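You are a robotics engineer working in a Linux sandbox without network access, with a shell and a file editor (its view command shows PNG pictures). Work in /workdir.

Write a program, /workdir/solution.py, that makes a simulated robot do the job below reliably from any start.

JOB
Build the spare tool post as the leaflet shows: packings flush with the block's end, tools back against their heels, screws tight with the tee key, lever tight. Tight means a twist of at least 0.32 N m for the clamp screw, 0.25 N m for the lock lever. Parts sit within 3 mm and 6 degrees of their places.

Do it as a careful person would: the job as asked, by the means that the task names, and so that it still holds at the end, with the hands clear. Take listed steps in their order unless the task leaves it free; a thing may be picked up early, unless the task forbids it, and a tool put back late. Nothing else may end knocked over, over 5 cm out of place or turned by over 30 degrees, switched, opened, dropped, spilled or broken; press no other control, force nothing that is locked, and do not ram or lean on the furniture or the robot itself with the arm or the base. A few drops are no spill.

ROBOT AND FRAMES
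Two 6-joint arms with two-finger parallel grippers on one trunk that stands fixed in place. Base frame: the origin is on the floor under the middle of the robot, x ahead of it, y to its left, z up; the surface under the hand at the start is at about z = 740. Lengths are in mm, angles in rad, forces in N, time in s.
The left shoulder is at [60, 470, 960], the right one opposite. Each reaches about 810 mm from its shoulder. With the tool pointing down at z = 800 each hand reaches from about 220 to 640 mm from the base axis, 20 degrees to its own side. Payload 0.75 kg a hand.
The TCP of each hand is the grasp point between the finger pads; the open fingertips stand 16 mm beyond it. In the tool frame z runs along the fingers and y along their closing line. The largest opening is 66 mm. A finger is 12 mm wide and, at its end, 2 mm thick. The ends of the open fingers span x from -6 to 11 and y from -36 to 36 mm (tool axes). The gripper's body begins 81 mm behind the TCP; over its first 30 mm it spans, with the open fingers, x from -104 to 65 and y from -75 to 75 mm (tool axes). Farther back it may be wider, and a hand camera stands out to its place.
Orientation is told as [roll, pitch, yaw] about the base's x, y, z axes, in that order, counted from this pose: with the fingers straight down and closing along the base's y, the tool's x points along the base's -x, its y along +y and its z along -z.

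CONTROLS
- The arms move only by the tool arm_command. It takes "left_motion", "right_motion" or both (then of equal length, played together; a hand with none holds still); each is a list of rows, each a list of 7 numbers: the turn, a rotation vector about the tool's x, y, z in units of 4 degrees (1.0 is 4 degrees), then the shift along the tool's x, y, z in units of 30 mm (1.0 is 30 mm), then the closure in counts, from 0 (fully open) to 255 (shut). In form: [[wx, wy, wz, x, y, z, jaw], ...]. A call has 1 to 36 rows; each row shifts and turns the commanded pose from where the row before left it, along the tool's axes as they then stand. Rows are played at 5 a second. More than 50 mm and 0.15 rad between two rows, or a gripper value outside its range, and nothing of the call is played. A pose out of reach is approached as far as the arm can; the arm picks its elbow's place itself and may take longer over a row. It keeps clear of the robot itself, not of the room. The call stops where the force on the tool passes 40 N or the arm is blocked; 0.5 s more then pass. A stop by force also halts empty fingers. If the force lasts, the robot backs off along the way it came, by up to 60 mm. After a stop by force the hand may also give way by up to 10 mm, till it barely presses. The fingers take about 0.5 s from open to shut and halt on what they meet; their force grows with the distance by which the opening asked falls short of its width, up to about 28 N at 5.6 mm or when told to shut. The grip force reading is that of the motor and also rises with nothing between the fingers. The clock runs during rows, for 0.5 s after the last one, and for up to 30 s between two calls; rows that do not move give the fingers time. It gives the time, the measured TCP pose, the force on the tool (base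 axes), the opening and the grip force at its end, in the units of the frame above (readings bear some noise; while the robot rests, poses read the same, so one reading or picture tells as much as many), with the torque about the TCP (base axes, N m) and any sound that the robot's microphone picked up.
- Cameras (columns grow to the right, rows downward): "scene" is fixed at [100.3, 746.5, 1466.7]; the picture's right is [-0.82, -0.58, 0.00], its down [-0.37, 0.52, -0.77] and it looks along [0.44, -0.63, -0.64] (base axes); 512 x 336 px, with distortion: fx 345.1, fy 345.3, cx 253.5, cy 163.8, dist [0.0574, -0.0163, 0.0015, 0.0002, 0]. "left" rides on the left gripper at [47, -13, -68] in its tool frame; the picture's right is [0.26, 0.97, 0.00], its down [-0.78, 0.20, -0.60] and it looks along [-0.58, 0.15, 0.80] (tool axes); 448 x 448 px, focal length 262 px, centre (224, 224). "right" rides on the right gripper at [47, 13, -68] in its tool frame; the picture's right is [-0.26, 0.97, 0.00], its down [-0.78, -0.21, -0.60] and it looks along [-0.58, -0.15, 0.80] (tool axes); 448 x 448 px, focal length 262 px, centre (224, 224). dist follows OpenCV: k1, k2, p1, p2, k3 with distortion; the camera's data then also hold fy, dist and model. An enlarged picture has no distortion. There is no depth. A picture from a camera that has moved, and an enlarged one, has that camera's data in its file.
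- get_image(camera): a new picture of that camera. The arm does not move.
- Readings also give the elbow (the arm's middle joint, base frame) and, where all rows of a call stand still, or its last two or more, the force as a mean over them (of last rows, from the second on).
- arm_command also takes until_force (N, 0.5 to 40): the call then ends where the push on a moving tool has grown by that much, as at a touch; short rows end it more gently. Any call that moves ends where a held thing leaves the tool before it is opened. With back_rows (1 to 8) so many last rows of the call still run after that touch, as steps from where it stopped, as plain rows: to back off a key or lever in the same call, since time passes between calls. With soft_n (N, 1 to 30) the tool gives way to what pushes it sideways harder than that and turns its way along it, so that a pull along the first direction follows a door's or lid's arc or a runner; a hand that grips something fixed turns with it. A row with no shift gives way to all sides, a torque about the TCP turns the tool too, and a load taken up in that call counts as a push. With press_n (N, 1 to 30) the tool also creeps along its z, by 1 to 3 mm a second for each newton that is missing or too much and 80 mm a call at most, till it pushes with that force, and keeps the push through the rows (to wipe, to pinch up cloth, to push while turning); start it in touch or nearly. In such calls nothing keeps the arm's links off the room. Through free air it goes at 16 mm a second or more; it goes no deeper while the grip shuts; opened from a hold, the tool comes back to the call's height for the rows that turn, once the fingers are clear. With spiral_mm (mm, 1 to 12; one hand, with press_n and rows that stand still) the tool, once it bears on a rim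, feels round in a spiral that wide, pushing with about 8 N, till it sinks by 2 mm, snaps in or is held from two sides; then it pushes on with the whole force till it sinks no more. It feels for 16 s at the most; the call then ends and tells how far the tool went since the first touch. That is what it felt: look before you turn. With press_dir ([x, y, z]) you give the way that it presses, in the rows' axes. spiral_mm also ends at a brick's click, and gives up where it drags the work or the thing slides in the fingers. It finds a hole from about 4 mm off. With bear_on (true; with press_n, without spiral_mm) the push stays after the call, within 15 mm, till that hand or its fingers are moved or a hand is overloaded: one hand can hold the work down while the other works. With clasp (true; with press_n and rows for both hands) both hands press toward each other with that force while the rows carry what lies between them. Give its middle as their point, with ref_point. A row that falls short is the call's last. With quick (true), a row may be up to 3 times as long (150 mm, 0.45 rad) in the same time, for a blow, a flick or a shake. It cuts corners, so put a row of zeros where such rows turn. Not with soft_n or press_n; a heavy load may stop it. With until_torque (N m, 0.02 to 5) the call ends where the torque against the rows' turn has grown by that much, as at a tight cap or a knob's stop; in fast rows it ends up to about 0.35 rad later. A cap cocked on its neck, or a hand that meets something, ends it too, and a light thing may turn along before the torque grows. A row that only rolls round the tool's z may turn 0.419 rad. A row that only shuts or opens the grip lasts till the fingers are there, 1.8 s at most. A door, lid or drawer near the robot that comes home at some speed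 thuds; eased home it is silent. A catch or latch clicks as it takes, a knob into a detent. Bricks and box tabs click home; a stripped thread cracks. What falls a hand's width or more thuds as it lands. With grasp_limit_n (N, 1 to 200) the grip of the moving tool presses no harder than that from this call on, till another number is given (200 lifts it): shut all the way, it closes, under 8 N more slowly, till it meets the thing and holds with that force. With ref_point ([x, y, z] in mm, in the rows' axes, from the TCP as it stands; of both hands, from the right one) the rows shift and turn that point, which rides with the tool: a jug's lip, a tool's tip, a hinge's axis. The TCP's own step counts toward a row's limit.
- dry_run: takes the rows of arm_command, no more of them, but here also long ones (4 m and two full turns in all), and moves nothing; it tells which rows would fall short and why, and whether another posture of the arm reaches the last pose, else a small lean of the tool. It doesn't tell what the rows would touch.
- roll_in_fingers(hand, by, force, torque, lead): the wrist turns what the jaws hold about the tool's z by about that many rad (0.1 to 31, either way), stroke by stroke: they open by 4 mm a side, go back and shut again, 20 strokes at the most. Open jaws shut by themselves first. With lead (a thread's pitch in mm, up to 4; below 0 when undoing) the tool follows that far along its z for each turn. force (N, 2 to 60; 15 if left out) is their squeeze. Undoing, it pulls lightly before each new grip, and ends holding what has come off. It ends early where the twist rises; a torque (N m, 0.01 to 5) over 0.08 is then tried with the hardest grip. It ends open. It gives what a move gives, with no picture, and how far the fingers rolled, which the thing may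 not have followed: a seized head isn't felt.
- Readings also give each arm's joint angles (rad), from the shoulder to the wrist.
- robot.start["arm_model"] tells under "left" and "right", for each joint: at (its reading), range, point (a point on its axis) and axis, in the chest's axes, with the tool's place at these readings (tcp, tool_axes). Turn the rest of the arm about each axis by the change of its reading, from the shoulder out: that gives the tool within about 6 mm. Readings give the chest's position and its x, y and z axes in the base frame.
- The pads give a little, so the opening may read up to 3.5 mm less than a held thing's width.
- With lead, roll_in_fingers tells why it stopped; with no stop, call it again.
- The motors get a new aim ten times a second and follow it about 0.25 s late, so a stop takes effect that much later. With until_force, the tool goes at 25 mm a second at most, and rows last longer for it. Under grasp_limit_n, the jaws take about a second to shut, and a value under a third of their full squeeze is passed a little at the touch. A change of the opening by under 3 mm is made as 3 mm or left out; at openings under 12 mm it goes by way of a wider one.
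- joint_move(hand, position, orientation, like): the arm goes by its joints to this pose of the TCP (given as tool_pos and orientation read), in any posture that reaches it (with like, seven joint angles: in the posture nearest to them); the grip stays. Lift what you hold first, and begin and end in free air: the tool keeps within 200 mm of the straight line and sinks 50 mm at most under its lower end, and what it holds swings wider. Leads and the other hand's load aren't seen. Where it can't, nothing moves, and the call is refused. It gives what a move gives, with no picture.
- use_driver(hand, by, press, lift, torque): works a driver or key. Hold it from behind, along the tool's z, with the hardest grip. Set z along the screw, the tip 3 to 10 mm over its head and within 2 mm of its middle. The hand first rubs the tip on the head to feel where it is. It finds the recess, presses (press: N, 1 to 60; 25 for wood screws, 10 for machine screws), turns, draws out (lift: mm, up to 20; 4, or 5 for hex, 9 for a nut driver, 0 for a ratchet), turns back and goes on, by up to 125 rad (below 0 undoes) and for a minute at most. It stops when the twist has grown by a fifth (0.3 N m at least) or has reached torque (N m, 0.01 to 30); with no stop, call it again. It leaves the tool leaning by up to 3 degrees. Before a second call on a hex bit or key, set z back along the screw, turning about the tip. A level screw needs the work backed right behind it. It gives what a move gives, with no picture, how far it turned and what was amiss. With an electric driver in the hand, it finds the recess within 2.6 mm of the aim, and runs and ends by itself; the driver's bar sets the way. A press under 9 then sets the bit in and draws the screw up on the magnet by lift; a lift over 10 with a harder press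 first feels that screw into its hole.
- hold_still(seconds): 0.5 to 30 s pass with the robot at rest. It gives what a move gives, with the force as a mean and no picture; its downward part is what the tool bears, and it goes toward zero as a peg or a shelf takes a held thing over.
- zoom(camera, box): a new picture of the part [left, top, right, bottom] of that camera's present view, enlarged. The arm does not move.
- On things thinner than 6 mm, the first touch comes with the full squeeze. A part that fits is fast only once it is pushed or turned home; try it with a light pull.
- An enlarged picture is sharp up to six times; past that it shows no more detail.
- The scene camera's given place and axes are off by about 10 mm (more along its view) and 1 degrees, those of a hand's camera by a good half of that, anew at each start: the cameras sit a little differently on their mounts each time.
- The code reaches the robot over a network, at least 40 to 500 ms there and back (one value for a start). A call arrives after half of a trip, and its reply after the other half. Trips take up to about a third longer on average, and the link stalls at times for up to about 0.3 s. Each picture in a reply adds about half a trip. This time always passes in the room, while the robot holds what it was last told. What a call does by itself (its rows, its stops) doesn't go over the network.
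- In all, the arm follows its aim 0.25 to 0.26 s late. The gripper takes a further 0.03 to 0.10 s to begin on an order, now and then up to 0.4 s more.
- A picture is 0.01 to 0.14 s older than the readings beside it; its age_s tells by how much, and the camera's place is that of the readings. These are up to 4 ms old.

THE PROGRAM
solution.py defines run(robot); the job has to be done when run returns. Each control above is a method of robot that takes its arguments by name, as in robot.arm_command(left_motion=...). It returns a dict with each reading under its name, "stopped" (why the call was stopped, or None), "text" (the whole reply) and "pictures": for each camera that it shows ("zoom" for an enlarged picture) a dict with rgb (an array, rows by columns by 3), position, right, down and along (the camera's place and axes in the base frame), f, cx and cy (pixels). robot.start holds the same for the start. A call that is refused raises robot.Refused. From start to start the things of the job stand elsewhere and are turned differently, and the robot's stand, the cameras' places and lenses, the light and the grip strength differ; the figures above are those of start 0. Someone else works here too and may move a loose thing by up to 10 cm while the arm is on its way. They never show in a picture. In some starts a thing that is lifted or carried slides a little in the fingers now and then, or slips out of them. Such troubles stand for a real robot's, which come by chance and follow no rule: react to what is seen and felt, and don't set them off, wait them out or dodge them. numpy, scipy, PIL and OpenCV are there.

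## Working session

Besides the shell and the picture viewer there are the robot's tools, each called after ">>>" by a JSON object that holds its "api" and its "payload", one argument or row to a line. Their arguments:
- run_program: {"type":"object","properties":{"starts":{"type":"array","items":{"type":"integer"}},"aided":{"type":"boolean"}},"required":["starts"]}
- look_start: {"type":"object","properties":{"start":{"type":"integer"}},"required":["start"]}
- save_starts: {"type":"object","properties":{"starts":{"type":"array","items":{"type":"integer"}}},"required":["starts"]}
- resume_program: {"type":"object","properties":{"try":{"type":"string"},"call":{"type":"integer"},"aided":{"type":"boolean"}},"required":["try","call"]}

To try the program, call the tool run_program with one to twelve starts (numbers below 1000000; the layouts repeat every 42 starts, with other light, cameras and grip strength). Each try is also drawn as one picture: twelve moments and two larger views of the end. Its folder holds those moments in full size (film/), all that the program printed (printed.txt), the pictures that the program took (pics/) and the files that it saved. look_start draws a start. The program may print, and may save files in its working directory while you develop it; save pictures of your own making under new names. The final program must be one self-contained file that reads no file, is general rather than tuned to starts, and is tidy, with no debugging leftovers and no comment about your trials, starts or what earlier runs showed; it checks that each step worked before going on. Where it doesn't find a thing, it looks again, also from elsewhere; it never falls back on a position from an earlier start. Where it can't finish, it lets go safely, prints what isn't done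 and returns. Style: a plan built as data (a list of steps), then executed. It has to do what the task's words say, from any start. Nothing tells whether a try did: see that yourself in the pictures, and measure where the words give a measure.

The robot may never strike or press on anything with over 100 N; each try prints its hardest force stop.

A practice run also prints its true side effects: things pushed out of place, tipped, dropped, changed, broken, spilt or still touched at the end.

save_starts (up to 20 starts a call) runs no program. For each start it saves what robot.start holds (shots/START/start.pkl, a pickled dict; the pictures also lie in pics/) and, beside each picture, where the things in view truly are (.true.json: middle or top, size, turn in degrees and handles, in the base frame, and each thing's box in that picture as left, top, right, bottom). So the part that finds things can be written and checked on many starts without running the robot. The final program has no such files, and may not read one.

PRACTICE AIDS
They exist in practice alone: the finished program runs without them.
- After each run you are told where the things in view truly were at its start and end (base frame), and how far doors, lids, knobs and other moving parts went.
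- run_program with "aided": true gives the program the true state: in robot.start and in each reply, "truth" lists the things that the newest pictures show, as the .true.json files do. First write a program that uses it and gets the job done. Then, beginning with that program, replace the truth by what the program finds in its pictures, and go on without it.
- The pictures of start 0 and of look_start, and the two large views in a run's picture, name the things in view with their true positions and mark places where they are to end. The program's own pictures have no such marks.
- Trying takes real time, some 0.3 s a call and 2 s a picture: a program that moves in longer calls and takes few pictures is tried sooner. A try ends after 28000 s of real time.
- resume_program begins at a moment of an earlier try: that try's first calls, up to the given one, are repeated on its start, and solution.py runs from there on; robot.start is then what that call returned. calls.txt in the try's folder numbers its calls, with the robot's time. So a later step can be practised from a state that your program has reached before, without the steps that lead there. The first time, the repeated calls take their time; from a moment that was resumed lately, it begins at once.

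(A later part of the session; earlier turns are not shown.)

```bash
cd /workdir; ls; wc -l src/*; cat src/9_turn.py
```

```text
L
R
build.sh
exp
pics
runs
shots
solution.py
src
start0
tmp
   150 src/1_math.py
   320 src/2_vision.py
   158 src/3_parts.py
   145 src/4_find.py
   279 src/5_arm.py
   292 src/6_cell.py
   195 src/7_grasp.py
   470 src/8_handle.py
   378 src/9_turn.py
   178 src/9_zplan.py
   111 src/dev.py
  2676 total


# ---------------------------------------------------------------- screws

PITCH, LEAD_IN, SCREW_TRAVEL = 1.25, 6.6, 14.5
AJAR = 20


def start_thread(cell, kind, number, base, hole, lead_in):
    """Stands a screw or the lever in the plain mouth of its thread, and gives it a first part of a turn."""
    mouth, angles = base.pose @ at(*hole - lead_in * Z), np.arange(1, 5) * 12 * DEG

    def by_its_head(part):
        stance = Stance(cell, part, mouth, [at(z=16), *swept(mouth, angles[:2])], turns(36))
        stance.costs[..., stance.widths < 10] = np.inf
        return [stance]

    def over(height):
        return base.pose @ at(*hole + height * Z) @ turn

    def free(U):
        near = arm.leeway(U) > 0 and abs(arm.joints(U) - arm.q).max() < 1.5
        return near and room(gripper_shape(round(arm.width + SPARE)), U, cell.obstacles()) > 0.8

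    arm, T = fetch(cell, locate(cell, kind), by_its_head)
    thing, turn = arm.held, pose(inv(base.pose) @ T)
    cell.travel(arm, over(16) @ inv(thing.in_hand))
    for _ in range(6):
        gauge(cell, arm, thing, base)
        off = gap(over(3), thing.pose)
        say('   over', off[:3] / DEG, off[3:])
        bring(arm, over(3))
        if length(off[3:5]) > 2.5 or length(off[:3]) > 3 * DEG:
            continue
        for height in (-2, -lead_in - 1):
            arm.glide(over(height) @ inv(thing.in_hand), step=2, free=False)
            arm.settle(over(height) @ inv(thing.in_hand), thing.in_hand[:3, 3], 0.8, 1.6, tries=2, free=False)
        gauge(cell, arm, thing, base)
        say('   in', G(thing.pose, over(0)))
        if apply(inv(over(0)), thing.pose[:3, 3])[2] < 1.8 - lead_in:
            way = [over(-lead_in - 2) @ rz(-angle) @ inv(thing.in_hand) for angle in (0, *angles)]
            arm.glide(way[0], *itertools.takewhile(free, way[1:]), free=False)
            thing.mounted, cell.fitted[kind, number] = True, thing
            let_go(arm, 20)
            gauge(cell, arm, thing, base)
            say('   started', G(thing.pose, over(0)), tr(kind, thing.middle, 40))
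            return
        bring(arm, over(5))
    raise Trouble(f'the {kind} does not go onto its thread')


def plan_strokes(cell, screw, head, sinking):
    """The arm, the tool pose at the start of the best stroke of the wrist round a head, and that stroke's angle."""
    rolls, points, best = np.arange(-160, 161, 10) * DEG, cell.obstacles(screw), (0, None)
    points = points[(length(points - head) < 190) & (points[:, 2] > head[2] - 22)]
    for tilt, arm, swing in itertools.product(np.arange(5, 46, 5) * DEG, cell.arms, np.arange(-60, 61, 20) * DEG):
        T, worth = at(*head) @ tool_axes(arm.azimuth(head) + swing, tilt) @ at(z=-12.5), 1 - tilt / 2
        if 0.1 * worth < best[0] or arm.leeway(T) < 0.05 or arm.joints(T)[2] < 0.85:
            continue
        rolled = T @ np.array([rz(roll) for roll in rolls])
        fine = (arm.leeway(rolled) > 0.05) & (abs(rolled[:, 2, 1]) < 0.58)
        for z in (-sinking, 0):
            fine[fine] = [room(gripper_shape(AJAR), at(z=z) @ U, points) > 2.8 for U in rolled[fine]]
        turned = np.unwrap(heading(rolled[:, :3, 1].T))
        for first, span in itertools.product(range(len(rolls)), range(2, 15)):
            gain = (turned[first] - turned[min(first + span, len(rolls) - 1)]) / (span + 12) * worth
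            if gain > best[0] and first + span < len(rolls) and fine[first:first + span + 1].all():
                best = gain, (arm, rolled[first], rolls[span] - rolls[0])
    if best[1] is None:
        raise Trouble('no hand can turn the screw')
    return best[1]


def twirl(cell, screw, head, sinking, more):
    """Turns a head with strokes of the wrist while it sinks by so much, and on for some more mm of thread."""
    arm, T, span = plan_strokes(cell, screw, head, sinking)
    say('   strokes', arm.side, round(180 - lean(T) / DEG), round(span / DEG), arm.joints(T))
    cell.travel(arm, T @ rz(span / 2) @ at(z=-40), AJAR)
    arm.glide(T @ rz(span / 2) @ at(z=-8), step=8)
    arm.settle(T @ rz(span / 2), 12.5 * Z, 0.7, 1.0)
    arm.roll(-span / 2)
    arm.send()
    for sunk in np.arange(0, sinking + more, 0.75 * span * PITCH / (2 * np.pi)):
        start = at(z=-min(sunk, sinking)) @ T
        arm.settle(start, 12.5 * Z, 0.9, 1.0, tries=2)
        for opening, angle in ((0, span), (AJAR, -span)):
            arm.set_jaw(opening)
            arm.queue(arm.command)
            arm.roll(angle)
        try:
            arm.send(grasp_limit_n=8)
        except Slip:
            arm.grip(AJAR)
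            arm.glide(start)
    arm.glide(arm.pose @ at(z=-40), free=False)
    return arm


def run_down(cell, screw, hole):
    """Turns a screw with the fingers until it stands on the tool."""
    block, last = cell.block, False
    for _ in range(10):
        left = apply(inv(block.pose), screw.pose[:3, 3])[2] - hole[2] + SCREW_TRAVEL
        say('   ran', round(left, 2), tr('screw', screw.middle), parts())
        if last and left < 0.45:
            return
        last = left < 2
        sinking = max(left, 0) if last else 0.58 * left
        head = apply(block.pose, hole + (27 - SCREW_TRAVEL + max(left, 0)) * Z)
        arm = twirl(cell, screw, head, sinking, 0.6 * last)
        gauge(cell, arm, screw, block, [screw.pose @ at(z=-sinking * k) for k in (0.5, 1)])
    raise Trouble('the screw does not run down')


# ---------------------------------------------------------------- the key

SOCKET = Shape().line(*3.53 * circle(6), 3.53 * X)
HEAD_TOP = (30 - SCREW_TRAVEL) * Z
SEARCH = np.concatenate([[0 * X], circle(6), 1.7 * circle(12)[1::2], 2 * circle(6), 2.8 * circle(18)])
SCREW_TWIST, PRIED, BACKLASH = 0.9, 2.0, 12 * DEG


def find_socket(cell, number):
    """Notes how the hexagon in a screw's head is turned in the block, by a look from above."""
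    block, hole = cell.block, SCREW_HOLES[number]
    top = apply(block.pose, hole + HEAD_TOP)
    for arm in cell.arms:
        if arm.held:
            cell.travel(arm, cell.home(arm))
    arm, earlier = cell.nearest_arm(top), []
    for swing in (0, 0.6, -0.6, 0.3, -0.3):
        if cell.look_from_above(arm, top, 170, swing):
            view = cell.view(arm, np.concatenate([apply(block.pose, block.shape.corners), [top]]), 1.0)
            view.target = top
            anchor(cell, [view], cell.slide)
            if remeasure(cell, [view], block):
                anchor(cell, [view], block)
            view.blockers = view.hands + [(cell.slide.shape, cell.slide.pose)]
            starts = [view.slid(SOCKET, block.pose @ at(*hole + HEAD_TOP) @ rz(a * DEG), 12) for a in range(0, 60, 5)]
            fit = max((refine(SOCKET, T, belief((0.1, 0.1, 5), 0.5), [view], (5, 3, 2, 1.3, 1)) for T in starts),
                      key=lambda f: f.score)
            say('   socket', round(fit.score, 2), fit.points, P(inv(block.pose) @ fit.pose), ktr(top))
            yaw = heading((inv(block.pose) @ fit.pose)[:3, 0])
            if fit.score > 0.55 and fit.points >= 9:
                if fit.score > 0.77 or any(abs(wrap(yaw - other, 60 * DEG)) < 6 * DEG for other in earlier):
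                    cell.sockets[number] = yaw
                    return
                earlier.append(yaw)
    raise Trouble('the socket of the screw is not seen')


def swing(arm, place, G):
    """The widest range of yaws through which an arm can turn the upright key with the grasp G."""
    T = at(*place) @ np.array(turns(72) * 2) @ G
    q = inverse(arm.side, T)
    fine = (arm.leeway(T) > 0.02) & (abs(q - np.roll(q, 1, 0)).max(1) < 0.5)
    runs = np.array(list(itertools.accumulate(fine, lambda n, f: (n + 1) * f, initial=0)))
    return (runs.argmax() - np.array([runs.max(), 1])) * 5 * DEG


def key_in_hand(cell, costs):
    """Gets the key into a hand, and passes it on until it is held well, by the costs for each arm and grasp."""
    if arm := next((arm for arm in cell.arms if arm.held), None):
        firsts = np.full(costs.shape, np.inf)
        firsts[cell.arms.index(arm), arm.grasp] = 0
        _, passes = plan_relay(cell, arm.held, firsts, costs)
    else:
        key = locate(cell, 'key')
        cell.key_yaw = heading(key.pose[:3, 0]) if cell.key_yaw is None else cell.key_yaw
        start = Stance(cell, key, key.pose, symmetries=turns(1))
        first, passes = plan_relay(cell, key, start.verified(), costs)
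        arm = take(cell, start, *first)
    for T, g in passes:
        say('   pass', arm.side, P(T), grasps('key')[1][g], P(grasps('key')[0][g]))
        arm = hand_over(cell, arm, T, g)
    return arm


def turning_costs(cell):
    """Costs for the arms and the grasps on the key's bar, by how far they turn it over all the screws."""
    (G, widths, _), heads = grasps('key'), apply(cell.slide.pose, np.add(SCREW_HOLES, HEAD_TOP + 3 * Z))
    spans = np.zeros((2, len(G)))
    for (a, arm), g in itertools.product(enumerate(cell.arms), np.flatnonzero(widths == 14)):
        spans[a, g] = min(np.ptp(swing(arm, head, G[g])) for head in heads)
    say('   spans', spans.max(1) / DEG)
    return np.where(spans >= min(spans.max(), 84 * DEG), 30 / np.clip(spans, 0.1, 2.0), np.inf)


def sink(arm, aim, spacing, depth):
    """Lowers the key's tip into a hole at aim(), trying all round till it sinks by so much."""
    for offset in spacing * SEARCH:
        T = at(*offset) @ aim()
        bring(arm, at(z=2.5) @ T, sideways=0.4)
        h = gap(arm.pose @ arm.held.in_hand, T)[3:]
        wiggle = [at(z=-depth - 4.2) @ T @ rz(turn * DEG) @ inv(arm.held.in_hand) for turn in (0, 6, -6, 0)]
        for way in (wiggle[:1], wiggle[1:]):
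            arm.glide(*way, step=1.5, free=False)
            say('   peck', offset, h, G(arm.pose @ arm.held.in_hand, T))
            if (arm.pose @ arm.held.in_hand)[2, 3] < T[2, 3] - depth:
                return T
        draw_out(arm, T @ rz(-6 * DEG), 12 * DEG)
    raise Trouble('the key does not go in')


def draw_out(arm, T, easing):
    """Lifts the key out of a socket at T, turning it back so that it comes free."""
    for low, high in ((0, easing), (easing + 6 * DEG, 0), (-6 * DEG, easing)):
        way = [at(z=z) @ T @ rz(turn) for z, turn in ((-3, low), (3, (low + high) / 2), (10, high), (10, easing / 2))]
        arm.glide(*[U @ inv(arm.held.in_hand) for U in way], step=3, turn=0.05, free=False)
        arm.check_hold()
        if (arm.pose @ arm.held.in_hand)[2, 3] > T[2, 3] + 5:
            return
        say('   stuck', G(arm.pose @ arm.held.in_hand, T))
    raise Trouble('the key sticks in the socket')


def wrench(arm, T, span):
    """Turns the key on from T in small steps; tells whether its twist has grown so that it pries the fingers."""
    slack, angle, effort = arm.opening, 0.0, 0.0
    while angle < span and effort < 1:
        angle = min(span, angle + (2 if effort > 0.45 else 6) * DEG)
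        arm.glide(T @ rz(-angle) @ inv(arm.held.in_hand), free=False)
        effort = max((arm.opening - slack) / PRIED, arm.reply[arm.side + '_ft_torque'][2] / SCREW_TWIST)
        say('      wrench', round(angle / DEG), *FT(arm), arm.opening)
    return effort >= 1


def tighten(cell, number):
    """Turns a screw with the key, which is set in anew after each stroke, until the twist is there."""
    if number not in cell.sockets:
        find_socket(cell, number)
    arm = key_in_hand(cell, turning_costs(cell))
    key, block, hole, yaw = arm.held, cell.block, SCREW_HOLES[number], cell.sockets.pop(number)

    def aim():
        gauge(cell, arm, key, block)
        say('   ', G(key.pose, block.pose @ place), ktr(key.pose[:3, 3]))
        return block.pose @ place

    for _ in range(10):
        low, high = swing(arm, apply(block.pose, hole + HEAD_TOP), inv(key.in_hand)) - heading(block.pose[:3, 0])
        high = min(high, (low + high) / 2 + 55 * DEG)
        yaw = high - (high - yaw) % (60 * DEG)
        place = at(*hole + HEAD_TOP) @ rz(yaw)
        cell.travel(arm, at(z=10) @ block.pose @ place @ inv(key.in_hand))
        T = sink(arm, aim, 1.2, 2.8)
        cell.make_room(arm, [arm.joints(T @ rz(-a) @ inv(key.in_hand)) for a in np.linspace(0, yaw - low, 8)])
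        tight = wrench(arm, at(z=-7) @ T, yaw - low)
        eased = T @ rz(heading((inv(T) @ arm.pose @ key.in_hand)[:3, 0]) + 8 * DEG * tight)
        draw_out(arm, eased, BACKLASH)
        if tight:
            return
        yaw = heading((inv(block.pose) @ eased)[:3, 0]) + BACKLASH
    raise Trouble('the screw does not get tight')


def stow_key(cell):
    """Stands the key in its block, turned as it was."""
    stand = locate(cell, 'key block')
    key = next((arm.held for arm in cell.arms if arm.held), None) or locate(cell, 'key')
    away = at(*80 * unit((shoulder('right') - stand.middle) * [1, 1, 0]) + 45 * Z)

    def home():
        return at(*apply(stand.pose, 6 * Z)) @ rz(cell.key_yaw)

    def mouth():
        with contextlib.suppress(Unreachable):
            gauge(cell, arm, key, stand)
        say('   ', G(key.pose, at(z=28) @ home()), ktr())
        return at(z=28) @ home()

    arm = key_in_hand(cell, Stance(cell, key, home(), [at(z=15), at(z=40), away], turns(1)).verified())
    key = arm.held
    cell.travel(arm, away @ home() @ inv(key.in_hand))
    view = cell.view(arm)
    find_in_hand(arm, [cell.aimed(view, key)])
    guess = cell.aimed(view, stand).slid(stand.shape, stand.pose, 20, level=True)
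    if not remeasure(cell, [view], stand, [guess]):
        raise Trouble('the block of the key is not where it was')
    say('   stand', P(stand.pose), P(guess), P(arm.held.pose), ktr())
    cell.travel(arm, at(z=38) @ home() @ inv(key.in_hand))
    T = sink(arm, mouth, 1.7, 6.5)
    arm.glide(at(z=-28) @ T @ inv(key.in_hand), step=4, free=False)
    say('   down', G(arm.pose @ arm.held.in_hand, home()))
    if (arm.pose @ key.in_hand)[2, 3] > home()[2, 3] + 10:
        raise Trouble('the key does not go down in its block')
    let_go(arm)
    if not cell.inspect(key) or length(key.middle - apply(home(), key.shape.middle)) > 18:
        raise Trouble('the key does not stand in its block')


def square_block(cell):
    """Turns the block, which the key has swung against its pin, back to the middle of its play."""
    block = cell.block
    examine(cell, cell.fitted['tool', 0], block)
    for tries_left in reversed(range(4)):
        before, yaw = block.pose, heading((inv(cell.slide.pose) @ block.pose)[:3, 0])
        say('   yaw', yaw / DEG, parts())
        if abs(yaw) < (2 if tries_left else 5) * DEG:
            return
        arm = shift(cell, block, *swept(block.pose, [1.2 * yaw]))
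        block.pose = before
        cell.move(block, before @ rz(-yaw))
        gauge(cell, arm, block, cell.slide, [before])
    raise Trouble('the block does not stand square')


# ---------------------------------------------------------------- the lever

LEVER_PITCH, LEVER_LEAD_IN, LEVER_SEAT = 1.5, 4.0, 83.6
LEVER_TWIST, LEVER_PRIED, LEVER_LAG = 0.85, 3.0, 16.0


def crank(cell, lever, count):
    """Pushes the handle round with the shut fingers, for so many turns or until it resists."""
    here = inv(cell.slide.pose) @ lever.pose
    first, height = heading(here[:3, 0]) + 55 * DEG, here[2, 3]

    def pin(axes, angle):
        sunk = max(LEVER_SEAT, height - LEVER_PITCH * angle / (2 * np.pi))
        return at(*apply(cell.slide.pose @ rz(first - angle), (48, 0, sunk + 34.5))) @ axes @ at(-2, 0, 2)

    azimuths = {arm: arm.azimuth(cell.slide.pose[:3, 3]) for arm in cell.arms}
    options = [(arm, tool_axes(azimuths[arm], tilt * DEG), tilt) for arm in cell.arms for tilt in range(5, 60, 5)]
    cost, arm, axes = min(((strain(arm, [pin(axes, a) for a in np.arange(12) * 30 * DEG]) + tilt / 12, arm, axes)
                           for arm, axes, tilt in options), key=lambda option: option[0])
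    if cost == np.inf:
        raise Trouble('no hand can push the lever round')
    cell.travel(arm, pin(axes, 0) @ at(z=-45), 0)
    angles = np.arange(0, 2 * np.pi * count + 55 * DEG, 20 * DEG)
    cell.make_room(arm, [arm.joints(pin(axes, a)) for a in angles[:18]])
    arm.glide(pin(axes, 0), step=8)
    quick = 1 + max(0, int(18 * (height - LEVER_SEAT - 1.0) / LEVER_PITCH))
    for way in [angles[:quick], *angles[quick:, None]]:
        arm.follow([arm.joints(pin(axes, a)) for a in way], free=False)
        lag = gap(pin(axes, way[-1]), arm.pose)[3:]
        say('      crank', round(way[-1] / DEG), lag)
        if length(lag) > 14:
            break
    arm.glide(arm.pose @ at(z=-50), free=False)
    sunk = max(LEVER_SEAT, height - LEVER_PITCH * way[-1] / (2 * np.pi))
    lever.pose = cell.slide.pose @ at(z=sunk) @ rz(first - way[-1])
    gauge(cell, arm, lever, cell.slide, [lever.pose @ turn for turn in turns(18)] + [lever.pose @ at(z=height - sunk)])
    say('   cranked', P(inv(cell.slide.pose) @ lever.pose), tr('lever', lever.middle, 60))


def run_lever_down(cell, lever):
    for _ in range(5):
        left = apply(inv(cell.slide.pose), lever.pose[:3, 3])[2] - LEVER_SEAT
        if left < 0.7:
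            return
        crank(cell, lever, (left + 0.4) / LEVER_PITCH)
    raise Trouble('the lever does not run down')


def pull_lever(cell, lever):
    """Takes the handle and pulls it round; tells whether it has resisted so that it pries the fingers or holds the arm."""
    by_handle = np.where((grasps('lever')[0] @ at(*TIP))[:, 0, 3] > 38, 0, np.inf)
    stances = {span: Stance(cell, lever, lever.pose, swept(lever.pose, np.linspace(0, span * DEG, 5)))
               for span in (96, 72, 48, 24)}
    span = min(stances, key=lambda span: (stances[span].costs + by_handle).min() + 400 / span)
    a, g = stances[span].best(by_handle)
    arm, angle, effort = cell.arms[a], 0, 0.0
    close_on(cell, arm, lever, lever.pose, g)
    T, slack = lever.pose, arm.opening
    cell.make_room(arm, [arm.joints(motion @ arm.pose) for motion in stances[span].way])
    while angle < span and effort < 1:
        angle += 4 if effort > 0.3 else 8
        goal = T @ rz(-angle * DEG) @ inv(lever.in_hand)
        arm.glide(goal, free=False)
        lag, felt = length(gap(goal, arm.pose)[3:5]), arm.twist_about(T[:3, 3])
        effort = max((arm.opening - slack) / LEVER_PRIED, lag / LEVER_LAG, min(felt / LEVER_TWIST, lag / 3.5))
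        say('      pull', angle, round(effort, 2), round(felt, 2), G(goal, arm.pose), *FT(arm), arm.opening)
    let_go(arm)
    lever.pose = T @ rz(-angle * DEG)
    gauge(cell, arm, lever, cell.slide, [lever.pose @ rz(back * DEG) for back in range(10, angle + 10, 10)])
    say('   pulled', P(inv(cell.slide.pose) @ lever.pose), tr('lever', lever.middle, 60))
    return effort >= 1
```

```bash
cd /workdir; cat src/5_arm.py; cat exp/full.py; cat build.sh; cat src/dev.py
```

```text
# ---------------------------------------------------------------- the arms

SIDES = {'left': -1, 'right': 1}
RANGES = np.array([[-3.0, 3.0], [-1.7, 1.15], [0.64, 2.9], [-2.9, 2.9], [0.2, 2.1], [-2.95, 2.95]])
STOPS = np.array([[-3.03, 3.03], [-1.8, 1.2], [0.61, 3.08], [-3.03, 3.03], [0.1, 2.18], [-3.03, 3.03]])
READING_OFFSETS = np.array([0, -1.4, 0.9, 0, -0.2, 0]) / 1000
DROOP = np.array([0, 54, 16, 40, 40, 0]) / 1e6
YIELD = np.array([0, 6, 2, 16, 16, 16]) / 1e6
FRICTION = np.array([2, 10.5, 6.5, 3, 4, 2.5]) / 1000
TRUNK_FRONT, TRUNK_TOP = 182, 843
ARM_WEIGHT, LIFTING_MOMENT = 9.0, 7330.0
UPPER_ARM, CROOK = np.hypot(60, 300), np.arctan2(60, 300)


def shoulder(side):
    return np.array([60, -470 * SIDES[side], 960.0])


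def links(side, q):
    s = SIDES[side]
    steps = [at(*shoulder(side)) @ rz(s * q[0]), ry(q[1]), at(60, 0, 300) @ ry(q[2]),
             at(z=300) @ rz(s * q[3]), ry(q[4]), rz(s * q[5]) @ at(z=200)]
    return np.array(list(itertools.accumulate(steps, np.matmul)))


def forward(side, q):
    return links(side, q)[-1]


def jacobian(side, q, point=(0, 0, 0)):
    """How the tool turns, and a point of the tool frame moves, with each joint."""
    L = links(side, q)
    axes = np.where(np.array([1, 0, 0, 1, 0, 1])[:, None], SIDES[side] * L[:, :3, 2], L[:, :3, 1])
    return np.concatenate([axes.T, np.cross(axes, apply(L[-1], point) - L[:, :3, 3]).T])


def elbow_angle(side, T):
    """The elbow's angle at one tool pose or many; a pose that is too far gives a straight elbow."""
    reach = length(T[..., :3, 3] - 200 * T[..., :3, 2] - shoulder(side))
    return CROOK + np.arccos(np.clip((reach ** 2 - UPPER_ARM ** 2 - 300 ** 2) / (600 * UPPER_ARM), -1, 1))


def inverse(side, T):
    """The joint angles of one tool pose or many."""
    s, wrist = SIDES[side], (T[..., :3, 3] - 200 * T[..., :3, 2] - shoulder(side)).T
    bend = elbow_angle(side, T) - CROOK
    lift = np.arctan2(np.hypot(*wrist[:2]), wrist[2]) - np.arctan2(300 * np.sin(bend), UPPER_ARM + 300 * np.cos(bend))
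    forearm = Rotation.from_euler('ZY', np.transpose([heading(wrist), lift + bend]))
    x, y, z = (forearm.inv().as_matrix() @ T[..., :3, :3]).T
    return np.transpose([s * heading(wrist), lift - CROOK, bend + CROOK, s * heading(z),
                         np.arccos(np.clip(z[2], -1, 1)), s * np.arctan2(y[2], -x[2])])


def trunk_gap(T):
    """The gap between the gripper, at one pose or many, and the robot's trunk."""
    poses, skin = T.reshape(-1, 4, 4), gripper_shape(OPEN).skin[0][::12]
    gaps, near = np.full(len(poses), 100.0), poses[:, 0, 3] - 200 * poses[:, 0, 2].clip(0) < TRUNK_FRONT + 170
    x, z = (poses[near, k, :3] @ skin.T + poses[near, k, 3:] for k in (0, 2))
    gaps[near] = np.maximum(x - TRUNK_FRONT, z - TRUNK_TOP).min(1)
    return gaps.reshape(T.shape[:-2])


def leverage(side, q):
    """The lever of the hand's weight about each joint."""
    return jacobian(side, q, (0, 0, -100))[5]


def camera_pose(picture):
    axes = np.stack([picture['right'], picture['down'], picture['along']], 1)
    return pose(Rotation.from_matrix(axes).as_matrix(), picture['position'])


class Arm:
    """One arm.  It leads each joint's command by that joint's droop and friction."""

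    def __init__(self, robot, side, fallen):
        self.robot, self.side, self.fallen, self.twin = robot, side, fallen, None
        self.errors = np.zeros(14)
        self.lead, self.band = np.zeros(6), np.zeros(6)
        self.jaw, self.held, self.grasp, self.width = 0.0, None, None, 0.0
        self.command, self.rows, self.goal, self.directions = None, [], None, None
        self.jolted, self.way_out = False, None
        self.read(robot.start)
        self.lens = inv(forward(side, self.q)) @ camera_pose(robot.start['pictures'][side])

    def read(self, reply):
        side, self.reply = self.side, reply
        told = pose(Rotation.from_euler('xyz', reply[side + '_orientation']).as_matrix() @ ry(np.pi)[:3, :3],
                    reply[side + '_tool_pos'])
        q = np.delete(reply[side + '_joint angles'], 2) + READING_OFFSETS
        J, trust = jacobian(side, q), belief(0.06, 0.12)
        self.q = q + np.linalg.solve(J.T @ trust @ J + np.eye(6) / 0.0007 ** 2, J.T @ trust @ gap(told, forward(side, q)))
        self.opening = reply[side + '_opening']

    def true_pose(self, q, errors=None):
        """Where the fingers truly are at these readings: joint offsets, sag, and the fingers' seat."""
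        e = self.errors if errors is None else errors
        sag = np.array([0, e[6], e[7], 0, 0, 0]) * leverage(self.side, q) / 500
        return forward(self.side, q + e[:6] + sag) @ twist(e[8:])

    @property
    def pose(self):
        return self.true_pose(self.q)

    def joints(self, T):
        """The readings at which the fingers truly are at T."""
        q = inverse(self.side, T @ inv(twist(self.errors[8:]))) - self.errors[:6]
        return q - np.array([0, *self.errors[6:8], 0, 0, 0]) * leverage(self.side, q) / 500

    def leeway(self, T):
        """How far the joints are from the ends of their ranges, and from the trunk, at one tool pose or many."""
        q = inverse(self.side, T) - self.errors[:6]
        return np.minimum(np.minimum(q - RANGES[:, 0], RANGES[:, 1] - q).min(-1), trunk_gap(T) / 400)

    def clearance(self, T, opening, points):
        """The gap that the hand and its load leave to the table and to the points, with the tool at T."""
        load = room(self.held.shape, T @ self.held.in_hand, points) if self.held else np.inf
        return min(load, room(gripper_shape(round(opening)), T, points))

    def azimuth(self, point):
        return heading(np.subtract(point[:2], shoulder(self.side)[:2]))

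    def balls(self, q):
        """Balls that cover the forearm and the hand: their centres and radii."""
        L = links(self.side, q)
        forearm = np.c_[np.linspace(L[2, :3, 3], L[3, :3, 3], 6), np.full(6, 50)]
        return np.concatenate([forearm, np.c_[apply(L[-1], HAND_BALLS[:, :3]), HAND_BALLS[:, 3]]])

    def aim(self, q, directions):
        """The commanded pose that holds the joints at q while they turn in these directions."""
        droop = DROOP * leverage(self.side, q)
        if self.held:
            centre = apply(self.held.in_hand, self.held.shape.middle)
            droop += YIELD * WEIGHTS.get(self.held.kind, 0.5) * jacobian(self.side, q, centre)[5]
        friction = FRICTION + 0.42 * abs(droop) + self.band
        return forward(self.side, np.clip(q + droop + self.lead + directions * friction, *STOPS.T))

    def queue(self, *poses):
        """Adds the rows that lead to these commanded poses."""
        for T in poses:
            for piece in between(self.command, T, 48, 0.145):
                d = gap(inv(self.command) @ piece, np.eye(4))
                self.rows.append([*d[:3] / (4 * DEG), *d[3:] / 30, self.jaw])
                self.command = piece

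    def trace(self, path):
        """Adds the rows that run through these joint readings."""
        path = np.array([self.goal if self.rows else self.q, *path])
        if abs(np.diff(path, axis=0)).max() > 1.0:
            raise Trouble(f'the {self.side} wrist would have to swing round')
        directions = np.clip(np.diff(path, axis=0) / 0.0004, -1, 1)
        self.queue(*[self.aim(q, d) for q, d in zip(path, [directions[0], *directions])])
        self.goal, self.directions = path[-1], directions[-1]

    def send(self, **options):
        """Plays the rows."""
        rows, self.rows = self.rows, []
        for k in range(0, len(rows), 36):
            self.read(self.robot.arm_command(**{self.side + '_motion': rows[k:k + 36]}, **options))
            self.twin.read(self.reply)
            if why := self.reply['stopped'] or 'out of reach' in self.reply['text'] and 'a pose is out of reach':
                self.command, self.jolted = forward(self.side, self.q), True
                self.resync()
                raise (Slip if 'left the tool' in why else Stop)(f'the {self.side} arm was stopped: {why}')

    def follow(self, path, free=True):
        """Runs through joint readings and rests in the middle of the friction's band, where nothing creeps."""
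        for _ in range(3):
            self.trace(path)
            self.queue(self.command, self.command, self.aim(self.goal, 0))
            try:
                self.send()
                break
            except Slip:
                self.check_hold()
                path = path[length(path - self.q).argmin():]
        if free and abs(self.goal - self.q).max() > 0.06:
            self.jolted = True
            raise Trouble(f'the {self.side} arm does not get where it is sent')
        if free:
            short = np.clip(self.goal - self.q, -0.012, 0.012)
            self.lead = np.clip(self.lead + 0.25 * short * abs(self.directions), -0.02, 0.02)
            self.band = np.clip(self.band + 0.06 * short * self.directions, -0.003, 0.004)

    def arrive(self, path):
        """Follows a path through free air to a pose that the hand can come back to."""
        self.way_out = None
        self.follow(path)
        if abs(self.lead).max() > 0.008:
            self.resync()
        self.way_out = self.pose

    def line(self, *poses, step=15.0, turn=0.1):
        """Joint readings on straight lines through true poses, from where the rows end."""
        first = self.true_pose(self.goal) if self.rows else self.pose
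        return [self.joints(T) for A, B in zip([first, *poses], poses) for T in between(A, B, step, turn)]

    def glide(self, *poses, step=15.0, turn=0.1, free=True):
        self.follow(self.line(*poses, step=step, turn=turn), free)

    def twist_about(self, point):
        """The twist on the tool, in N m, about the vertical through a point."""
        force, torque = (self.reply[self.side + name] for name in ('_contact_force', '_ft_torque'))
        return torque[2] + np.cross(self.pose[:3, 3] - point, force)[2] / 1000

    def check_hold(self):
        if self.held and not -4.5 < self.opening - self.width < 4:
            lost, self.held = self.held, None
            self.fallen.add(lost.kind)
            raise Slip(f'the {lost.kind} is not in the fingers')

    def roll(self, angle):
        """Adds rows that turn only the last joint."""
        n = int(abs(angle) / 0.36) + 1
        self.rows += [[0, 0, angle / n / (4 * DEG), 0, 0, 0, self.jaw] for _ in range(n + 1)]
        self.rows[-1][2], self.command = 0, self.command @ rz(angle)

    def settle(self, T, point=TIP, sideways=0.6, height=1.0, tries=5, free=True):
        """Small corrections, with as few of the large joints as will do, until a tool point is in place."""
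        learned = self.lead, self.band
        for _ in range(tries):
            error = gap(T @ at(*point), self.pose @ at(*point))
            if length(error[3:5]) < sideways and abs(error[5]) < height and length(error[:3]) < 0.8 * DEG:
                break
            J, trust = jacobian(self.side, self.q, point), belief(0.4, (sideways / 2, sideways / 2, height / 2))
            choices = []
            for moving in itertools.product((0, 1), repeat=3):
                K = J * [*moving, 1, 1, 1]
                step = np.linalg.solve(K.T @ trust @ K + np.eye(6) / 0.02 ** 2, K.T @ trust @ error)
                left = error - K @ step
                choices.append((left @ trust @ left + 3 * sum(moving), step))
            self.follow([self.q + min(choices, key=lambda c: c[0])[1]], free)
        if length(gap(T @ at(*point), self.pose @ at(*point))[3:]) > 3.5:
            self.lead, self.band = learned

    def set_jaw(self, opening):
        """Takes effect with the next move."""
        self.jaw = float(np.clip(255 * (1 - opening / OPEN), 0, 255))

    def grip(self, opening, **options):
        self.set_jaw(opening)
        self.queue(self.command, self.command)
        self.send(**options)

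    def wake(self, T):
        """Sets the commanded pose anew, by a move of the joints."""
        q = self.joints(T)
        command = self.aim(q - self.lead, 0)
        angles = Rotation.from_matrix((command @ ry(np.pi))[:3, :3]).as_euler('xyz')
        self.read(self.robot.joint_move(hand=self.side, position=command[:3, 3], orientation=angles,
                                        like=np.insert(q, 2, 0)))
        self.command, self.lead, self.jolted = command, np.zeros(6), False

    def resync(self):
        """Makes the commanded pose known again; its reckoning is lost at a stop, and drifts with many rows."""
        with contextlib.suppress(self.robot.Refused):
            self.wake(self.pose)

    def looking(self, point, distance, azimuth, tilt, roll=0.0, pixel=(0, -0.3)):
        """The tool pose that shows a point in the part of the picture that the fingers leave free."""
        camera = tool_axes(azimuth, tilt, roll) @ self.lens
        return pose(camera, point - distance * unit(camera[:3, :3] @ [*pixel, 1])) @ inv(self.lens)

    def view(self, points=None, margin=1.25):
        """A new picture, enlarged round the points if there are any."""
        box = None
        if points is not None:
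            P = apply(inv(self.pose @ self.lens), points)
            u = np.clip(224 + 262.3 * P[:, :2] / np.maximum(P[:, 2:], 10), 0, 448)
            size = int(np.clip(margin * np.ptp(u, axis=0).max() + 8, 76, 448))
            corner = np.clip((u.min(0) + u.max(0) - size) / 2, 0, 448 - size).astype(int).tolist()
            box = corner + [c + size for c in corner] if size < 400 else None
        reply = self.robot.zoom(camera=self.side, box=box) if box else self.robot.get_image(camera=self.side)
        picture = reply['pictures']['zoom' if box else self.side]
        view = View(picture, self.pose @ self.lens, [(finger_shape(round(self.opening)), self.pose)])
        view.arm, view.q = self, self.q.copy()
        return view

def experiment(robot):
    D.cap=4300
    execute(Cell(robot), PLAN)
#!/bin/bash
cd /workdir
if [ "$1" = final ]; then cat src/[0-9]_*.py > solution.py; else cat src/[0-9]_*.py src/dev.py "$@" > solution.py; fi
python -c "import ast;ast.parse(open('solution.py').read())" && wc -l solution.py

import pickle,time,sys,os,traceback
np.set_printoptions(precision=2,suppress=True,linewidth=200)
class Dev: pass
D=Dev();D.views=[];D.tag='';D.calls=0;D.truth={};D.moves=[];D.t0=time.time();D.clock=0
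D.cap=1e9
class Cap(BaseException): pass
class Spy:
    Refused=None
    def __init__(s,r): s.r=r;s.start=r.start;s.Refused=r.Refused
    def __getattr__(s,n):
        f=getattr(s.r,n)
        def g(**k):
            D.calls+=1;r=f(**k);D.last=r;D.clock=r.get('clock',D.clock)
            if D.clock>D.cap: raise Cap()
            if r.get('stopped'): say('   !!',n,r['stopped'])
            if 'sound' in r.get('text','').lower() or 'heard' in r.get('text','').lower(): say('   SOUND',[l for l in r['text'].split('\n') if 'sound' in l.lower() or 'heard' in l.lower()])
            return r
        return g
def spool(b):
    with open('views.bin','ab') as f: k=f.tell();f.write(b.tobytes())
    return k,len(b)
_view=Arm.view
def _v(self,*a,**k):
    v=_view(self,*a,**k);v.log=dict(at=spool(cv2.imencode('.png',v.rgb)[1]),f=v.f,c=v.centre+.5,camera=v.camera.copy(),tag=D.tag,call=D.calls,side=self.side,q=self.q.copy(),pose=self.pose,opening=self.opening,truth=D.last.get('truth'),fits=[],lens=self.lens.copy());D.views.append(v.log);return v
Arm.view=_v
_refine=refine
def kind_of(sh): return next((k for k,v in SHAPES.items() if v is sh),None)
def refine(shape,start,prior,views,*a,**k):
    f=_refine(shape,start,prior,views,*a,**k)
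    for v in views:
        if hasattr(v,'log'): v.log['fits'].append((kind_of(shape),f.pose,f.score,f.points,start,v.camera.copy()))
    return f
def P(T): return f"[{T[0,3]:.1f} {T[1,3]:.1f} {T[2,3]:.1f} | "+' '.join(f'{a:.1f}' for a in Rotation.from_matrix(T[:3,:3]).as_euler('xyz',degrees=True))+']'
def G(A,B): g=gap(A,B);return f"(rot {g[:3]/DEG} mm {g[3:]})"
D.out=None
def say(*a):
    if D.out is None: D.out=open('log.txt','w')
    print(f'{D.calls:4d} {D.clock:5.0f}s',*a,file=D.out,flush=True)
def dump():
    pickle.dump(D.views,open('log.pkl','wb'));pickle.dump(D.moves,open('moves.pkl','wb'));say('real',round(time.time()-D.t0),'cpu',round(time.process_time()))
def state_of(c):
    T=c.things;ix=lambda t:None if t is None else T.index(t)
    return dict(things=[dict(t.__dict__) for t in T],arms=[{**{k:v for k,v in a.__dict__.items() if k not in('robot','reply','held','twin')},'held':ix(a.held)} for a in c.arms],extra={k:v for k,v in c.__dict__.items() if k not in('robot','arms','slide','things','sightings','watch','fitted')},fitted={k:ix(v) for k,v in c.fitted.items()})
def keep(c,name):
    pickle.dump(dict(state_of(c),call=D.calls),open(f'state_{name}.pkl','wb'));say('== kept',name)
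def restore(robot,s):
    c=Cell.__new__(Cell);c.robot=robot;c.things=[Thing(**t) for t in s['things']];c.slide=c.things[0];c.sightings=[];c.arms=[];c.__dict__.update(s['extra']);c.fitted={k:c.things[v] for k,v in s.get("fitted",{}).items()};c.__dict__.setdefault("sockets",{});c.__dict__.setdefault("fallen",set())
    if getattr(c,'margins',None) is None and getattr(c,'table',None) is not None:
        h=ConvexHull(c.table[:,:2]).equations;c.margins=30-(c.table[:,:2]@h[:,:2].T+h[:,2]).max(1)
    for a in s['arms']:
        A=Arm.__new__(Arm);A.jolted=False;A.way_out=None;A.__dict__.update(a);A.robot=robot;A.fallen=c.fallen;A.rows=[];A.held=None if a['held'] is None else c.things[a['held']];c.arms.append(A)
    c.arms[0].twin,c.arms[1].twin=c.arms[::-1]
    D.calls=s['call'];return c
def run(robot):
    robot=Spy(robot)
    try: experiment(robot)
    except Exception: say(traceback.format_exc())
    except Cap: say('CAP',traceback.format_exc());print('capped')
    dump()

_follow=Arm.follow
def _f(self,path,*a,**k):
    q0=self.q.copy();lead=self.lead.copy();band=self.band.copy()
    try: _follow(self,path,*a,**k)
    finally: D.moves.append(dict(side=self.side,tag=D.tag,call=D.calls,q0=q0,path=np.array(path),q=self.q.copy(),lead=lead,band=band,cmd=inverse(self.side,self.command),W=np.r_[self.reply[self.side+'_ft_torque'],self.reply[self.side+'_contact_force']]))
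Arm.follow=_f

def traced(name,info=None):
    f=globals()[name]
    def g(*a,**k):
        old=D.tag;D.tag=name
        try: r=f(*a,**k)
        finally: D.tag=old
        if info: say(' ',name,info(r,*a))
        return r
    globals()[name]=g
traced('take',lambda a,c,s,i,g:f"{s.thing.kind} {a.side} skew {s.skew/DEG:.0f} moved {G(s.thing.pose,s.choice(i,g))} opening {a.opening} of {a.width} tilt {180-lean(a.pose)/DEG:.0f} score {D.views[-1]['fits'][-1][2]:.2f}")
traced('set_down',lambda r,c,a,T:P(T));traced('gauge',lambda r,c,a,t,*b:[[(f[0],round(f[2],2),f[3]) for f in v['fits']] for v in D.views[-2:]])
_insp=Cell.inspect
def _i(s,t):
    old=D.tag;D.tag='inspect';p=t.pose;r=_insp(s,t);D.tag=old;say('  inspect',t.kind,r,P(t.pose),G(t.pose,p));return r
Cell.inspect=_i
def resume(robot,run,name):
    s=pickle.load(open(f'/workdir/runs/{run}/state_{name}.pkl','rb'))
    old='fitted' in s['things'][0]
    if old: s['things'][0]['mounted']=s['things'][0].pop('fitted')
    c=restore(robot,s)
    if old:
        c.things+=[Thing(k,T) for k,T in pickle.load(open(f'/workdir/tmp/found{run.split("start")[1]}.pkl','rb'))]
        c.table=c.slide.pose[:3,3]+np.array([(x,y,-53.6) for x in range(-200,300,12) for y in range(-590,550,12)])
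    for a in c.arms: a.reply=robot.start
    return c
def shots(c,arm,pt,r,tag):
    D.tag=tag
    return [c.view(a,pt+r*np.r_[np.eye(3),-np.eye(3)],1.0) for a in (arm,arm.twin)]
def tr(name,near,r=14):
    T=[t for v in D.views[-2:] for t in (v['truth'] or []) if name in t['name'] and length(np.subtract(t['centre'][:2],near[:2]))<r and t['centre'][2]>795]
    return (T[-1]['centre'],T[-1]['yaw'],T[-1]['tilt']) if T else None
def FT(a): return a.reply[a.side+'_contact_force'],a.reply[a.side+'_ft_torque']
def ktr(near=None):
    T=[t for t in D.views[-1]['truth'] or [] if 'tee key' in t['name'] or ('clamp' in t['name'] and t['centre'][2]>800 and (near is None or length(np.subtract(t['centre'][:2],near[:2]))<8)) or 'slotted' in t['name']]
    return ' '.join(f"{t['name'][-5:]}{[int(v) for v in t['centre']]}y{t['yaw']:.0f}t{t['tilt']}" for t in T)
def parts():
    T=D.views[-1]['truth'] or [];b=[t for t in T if 'tool block' in t['name']]
    if not b: return None
    b=b[0];B=at(*b['centre'])@rz((wrap((b['yaw']-90)*DEG,np.pi)));row=[]
    for n in ('packing','lathe tool'):
        for t in sorted([t for t in T if n in t['name'] and 'rest' not in t['name'] and length(np.subtract(t['centre'],b['centre']))<45],key=lambda t:-t['centre'][1]):
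            row.append(apply(inv(B),t['centre'])[:2].round(1).tolist())
    return b['yaw'],b['tilt'],row
```

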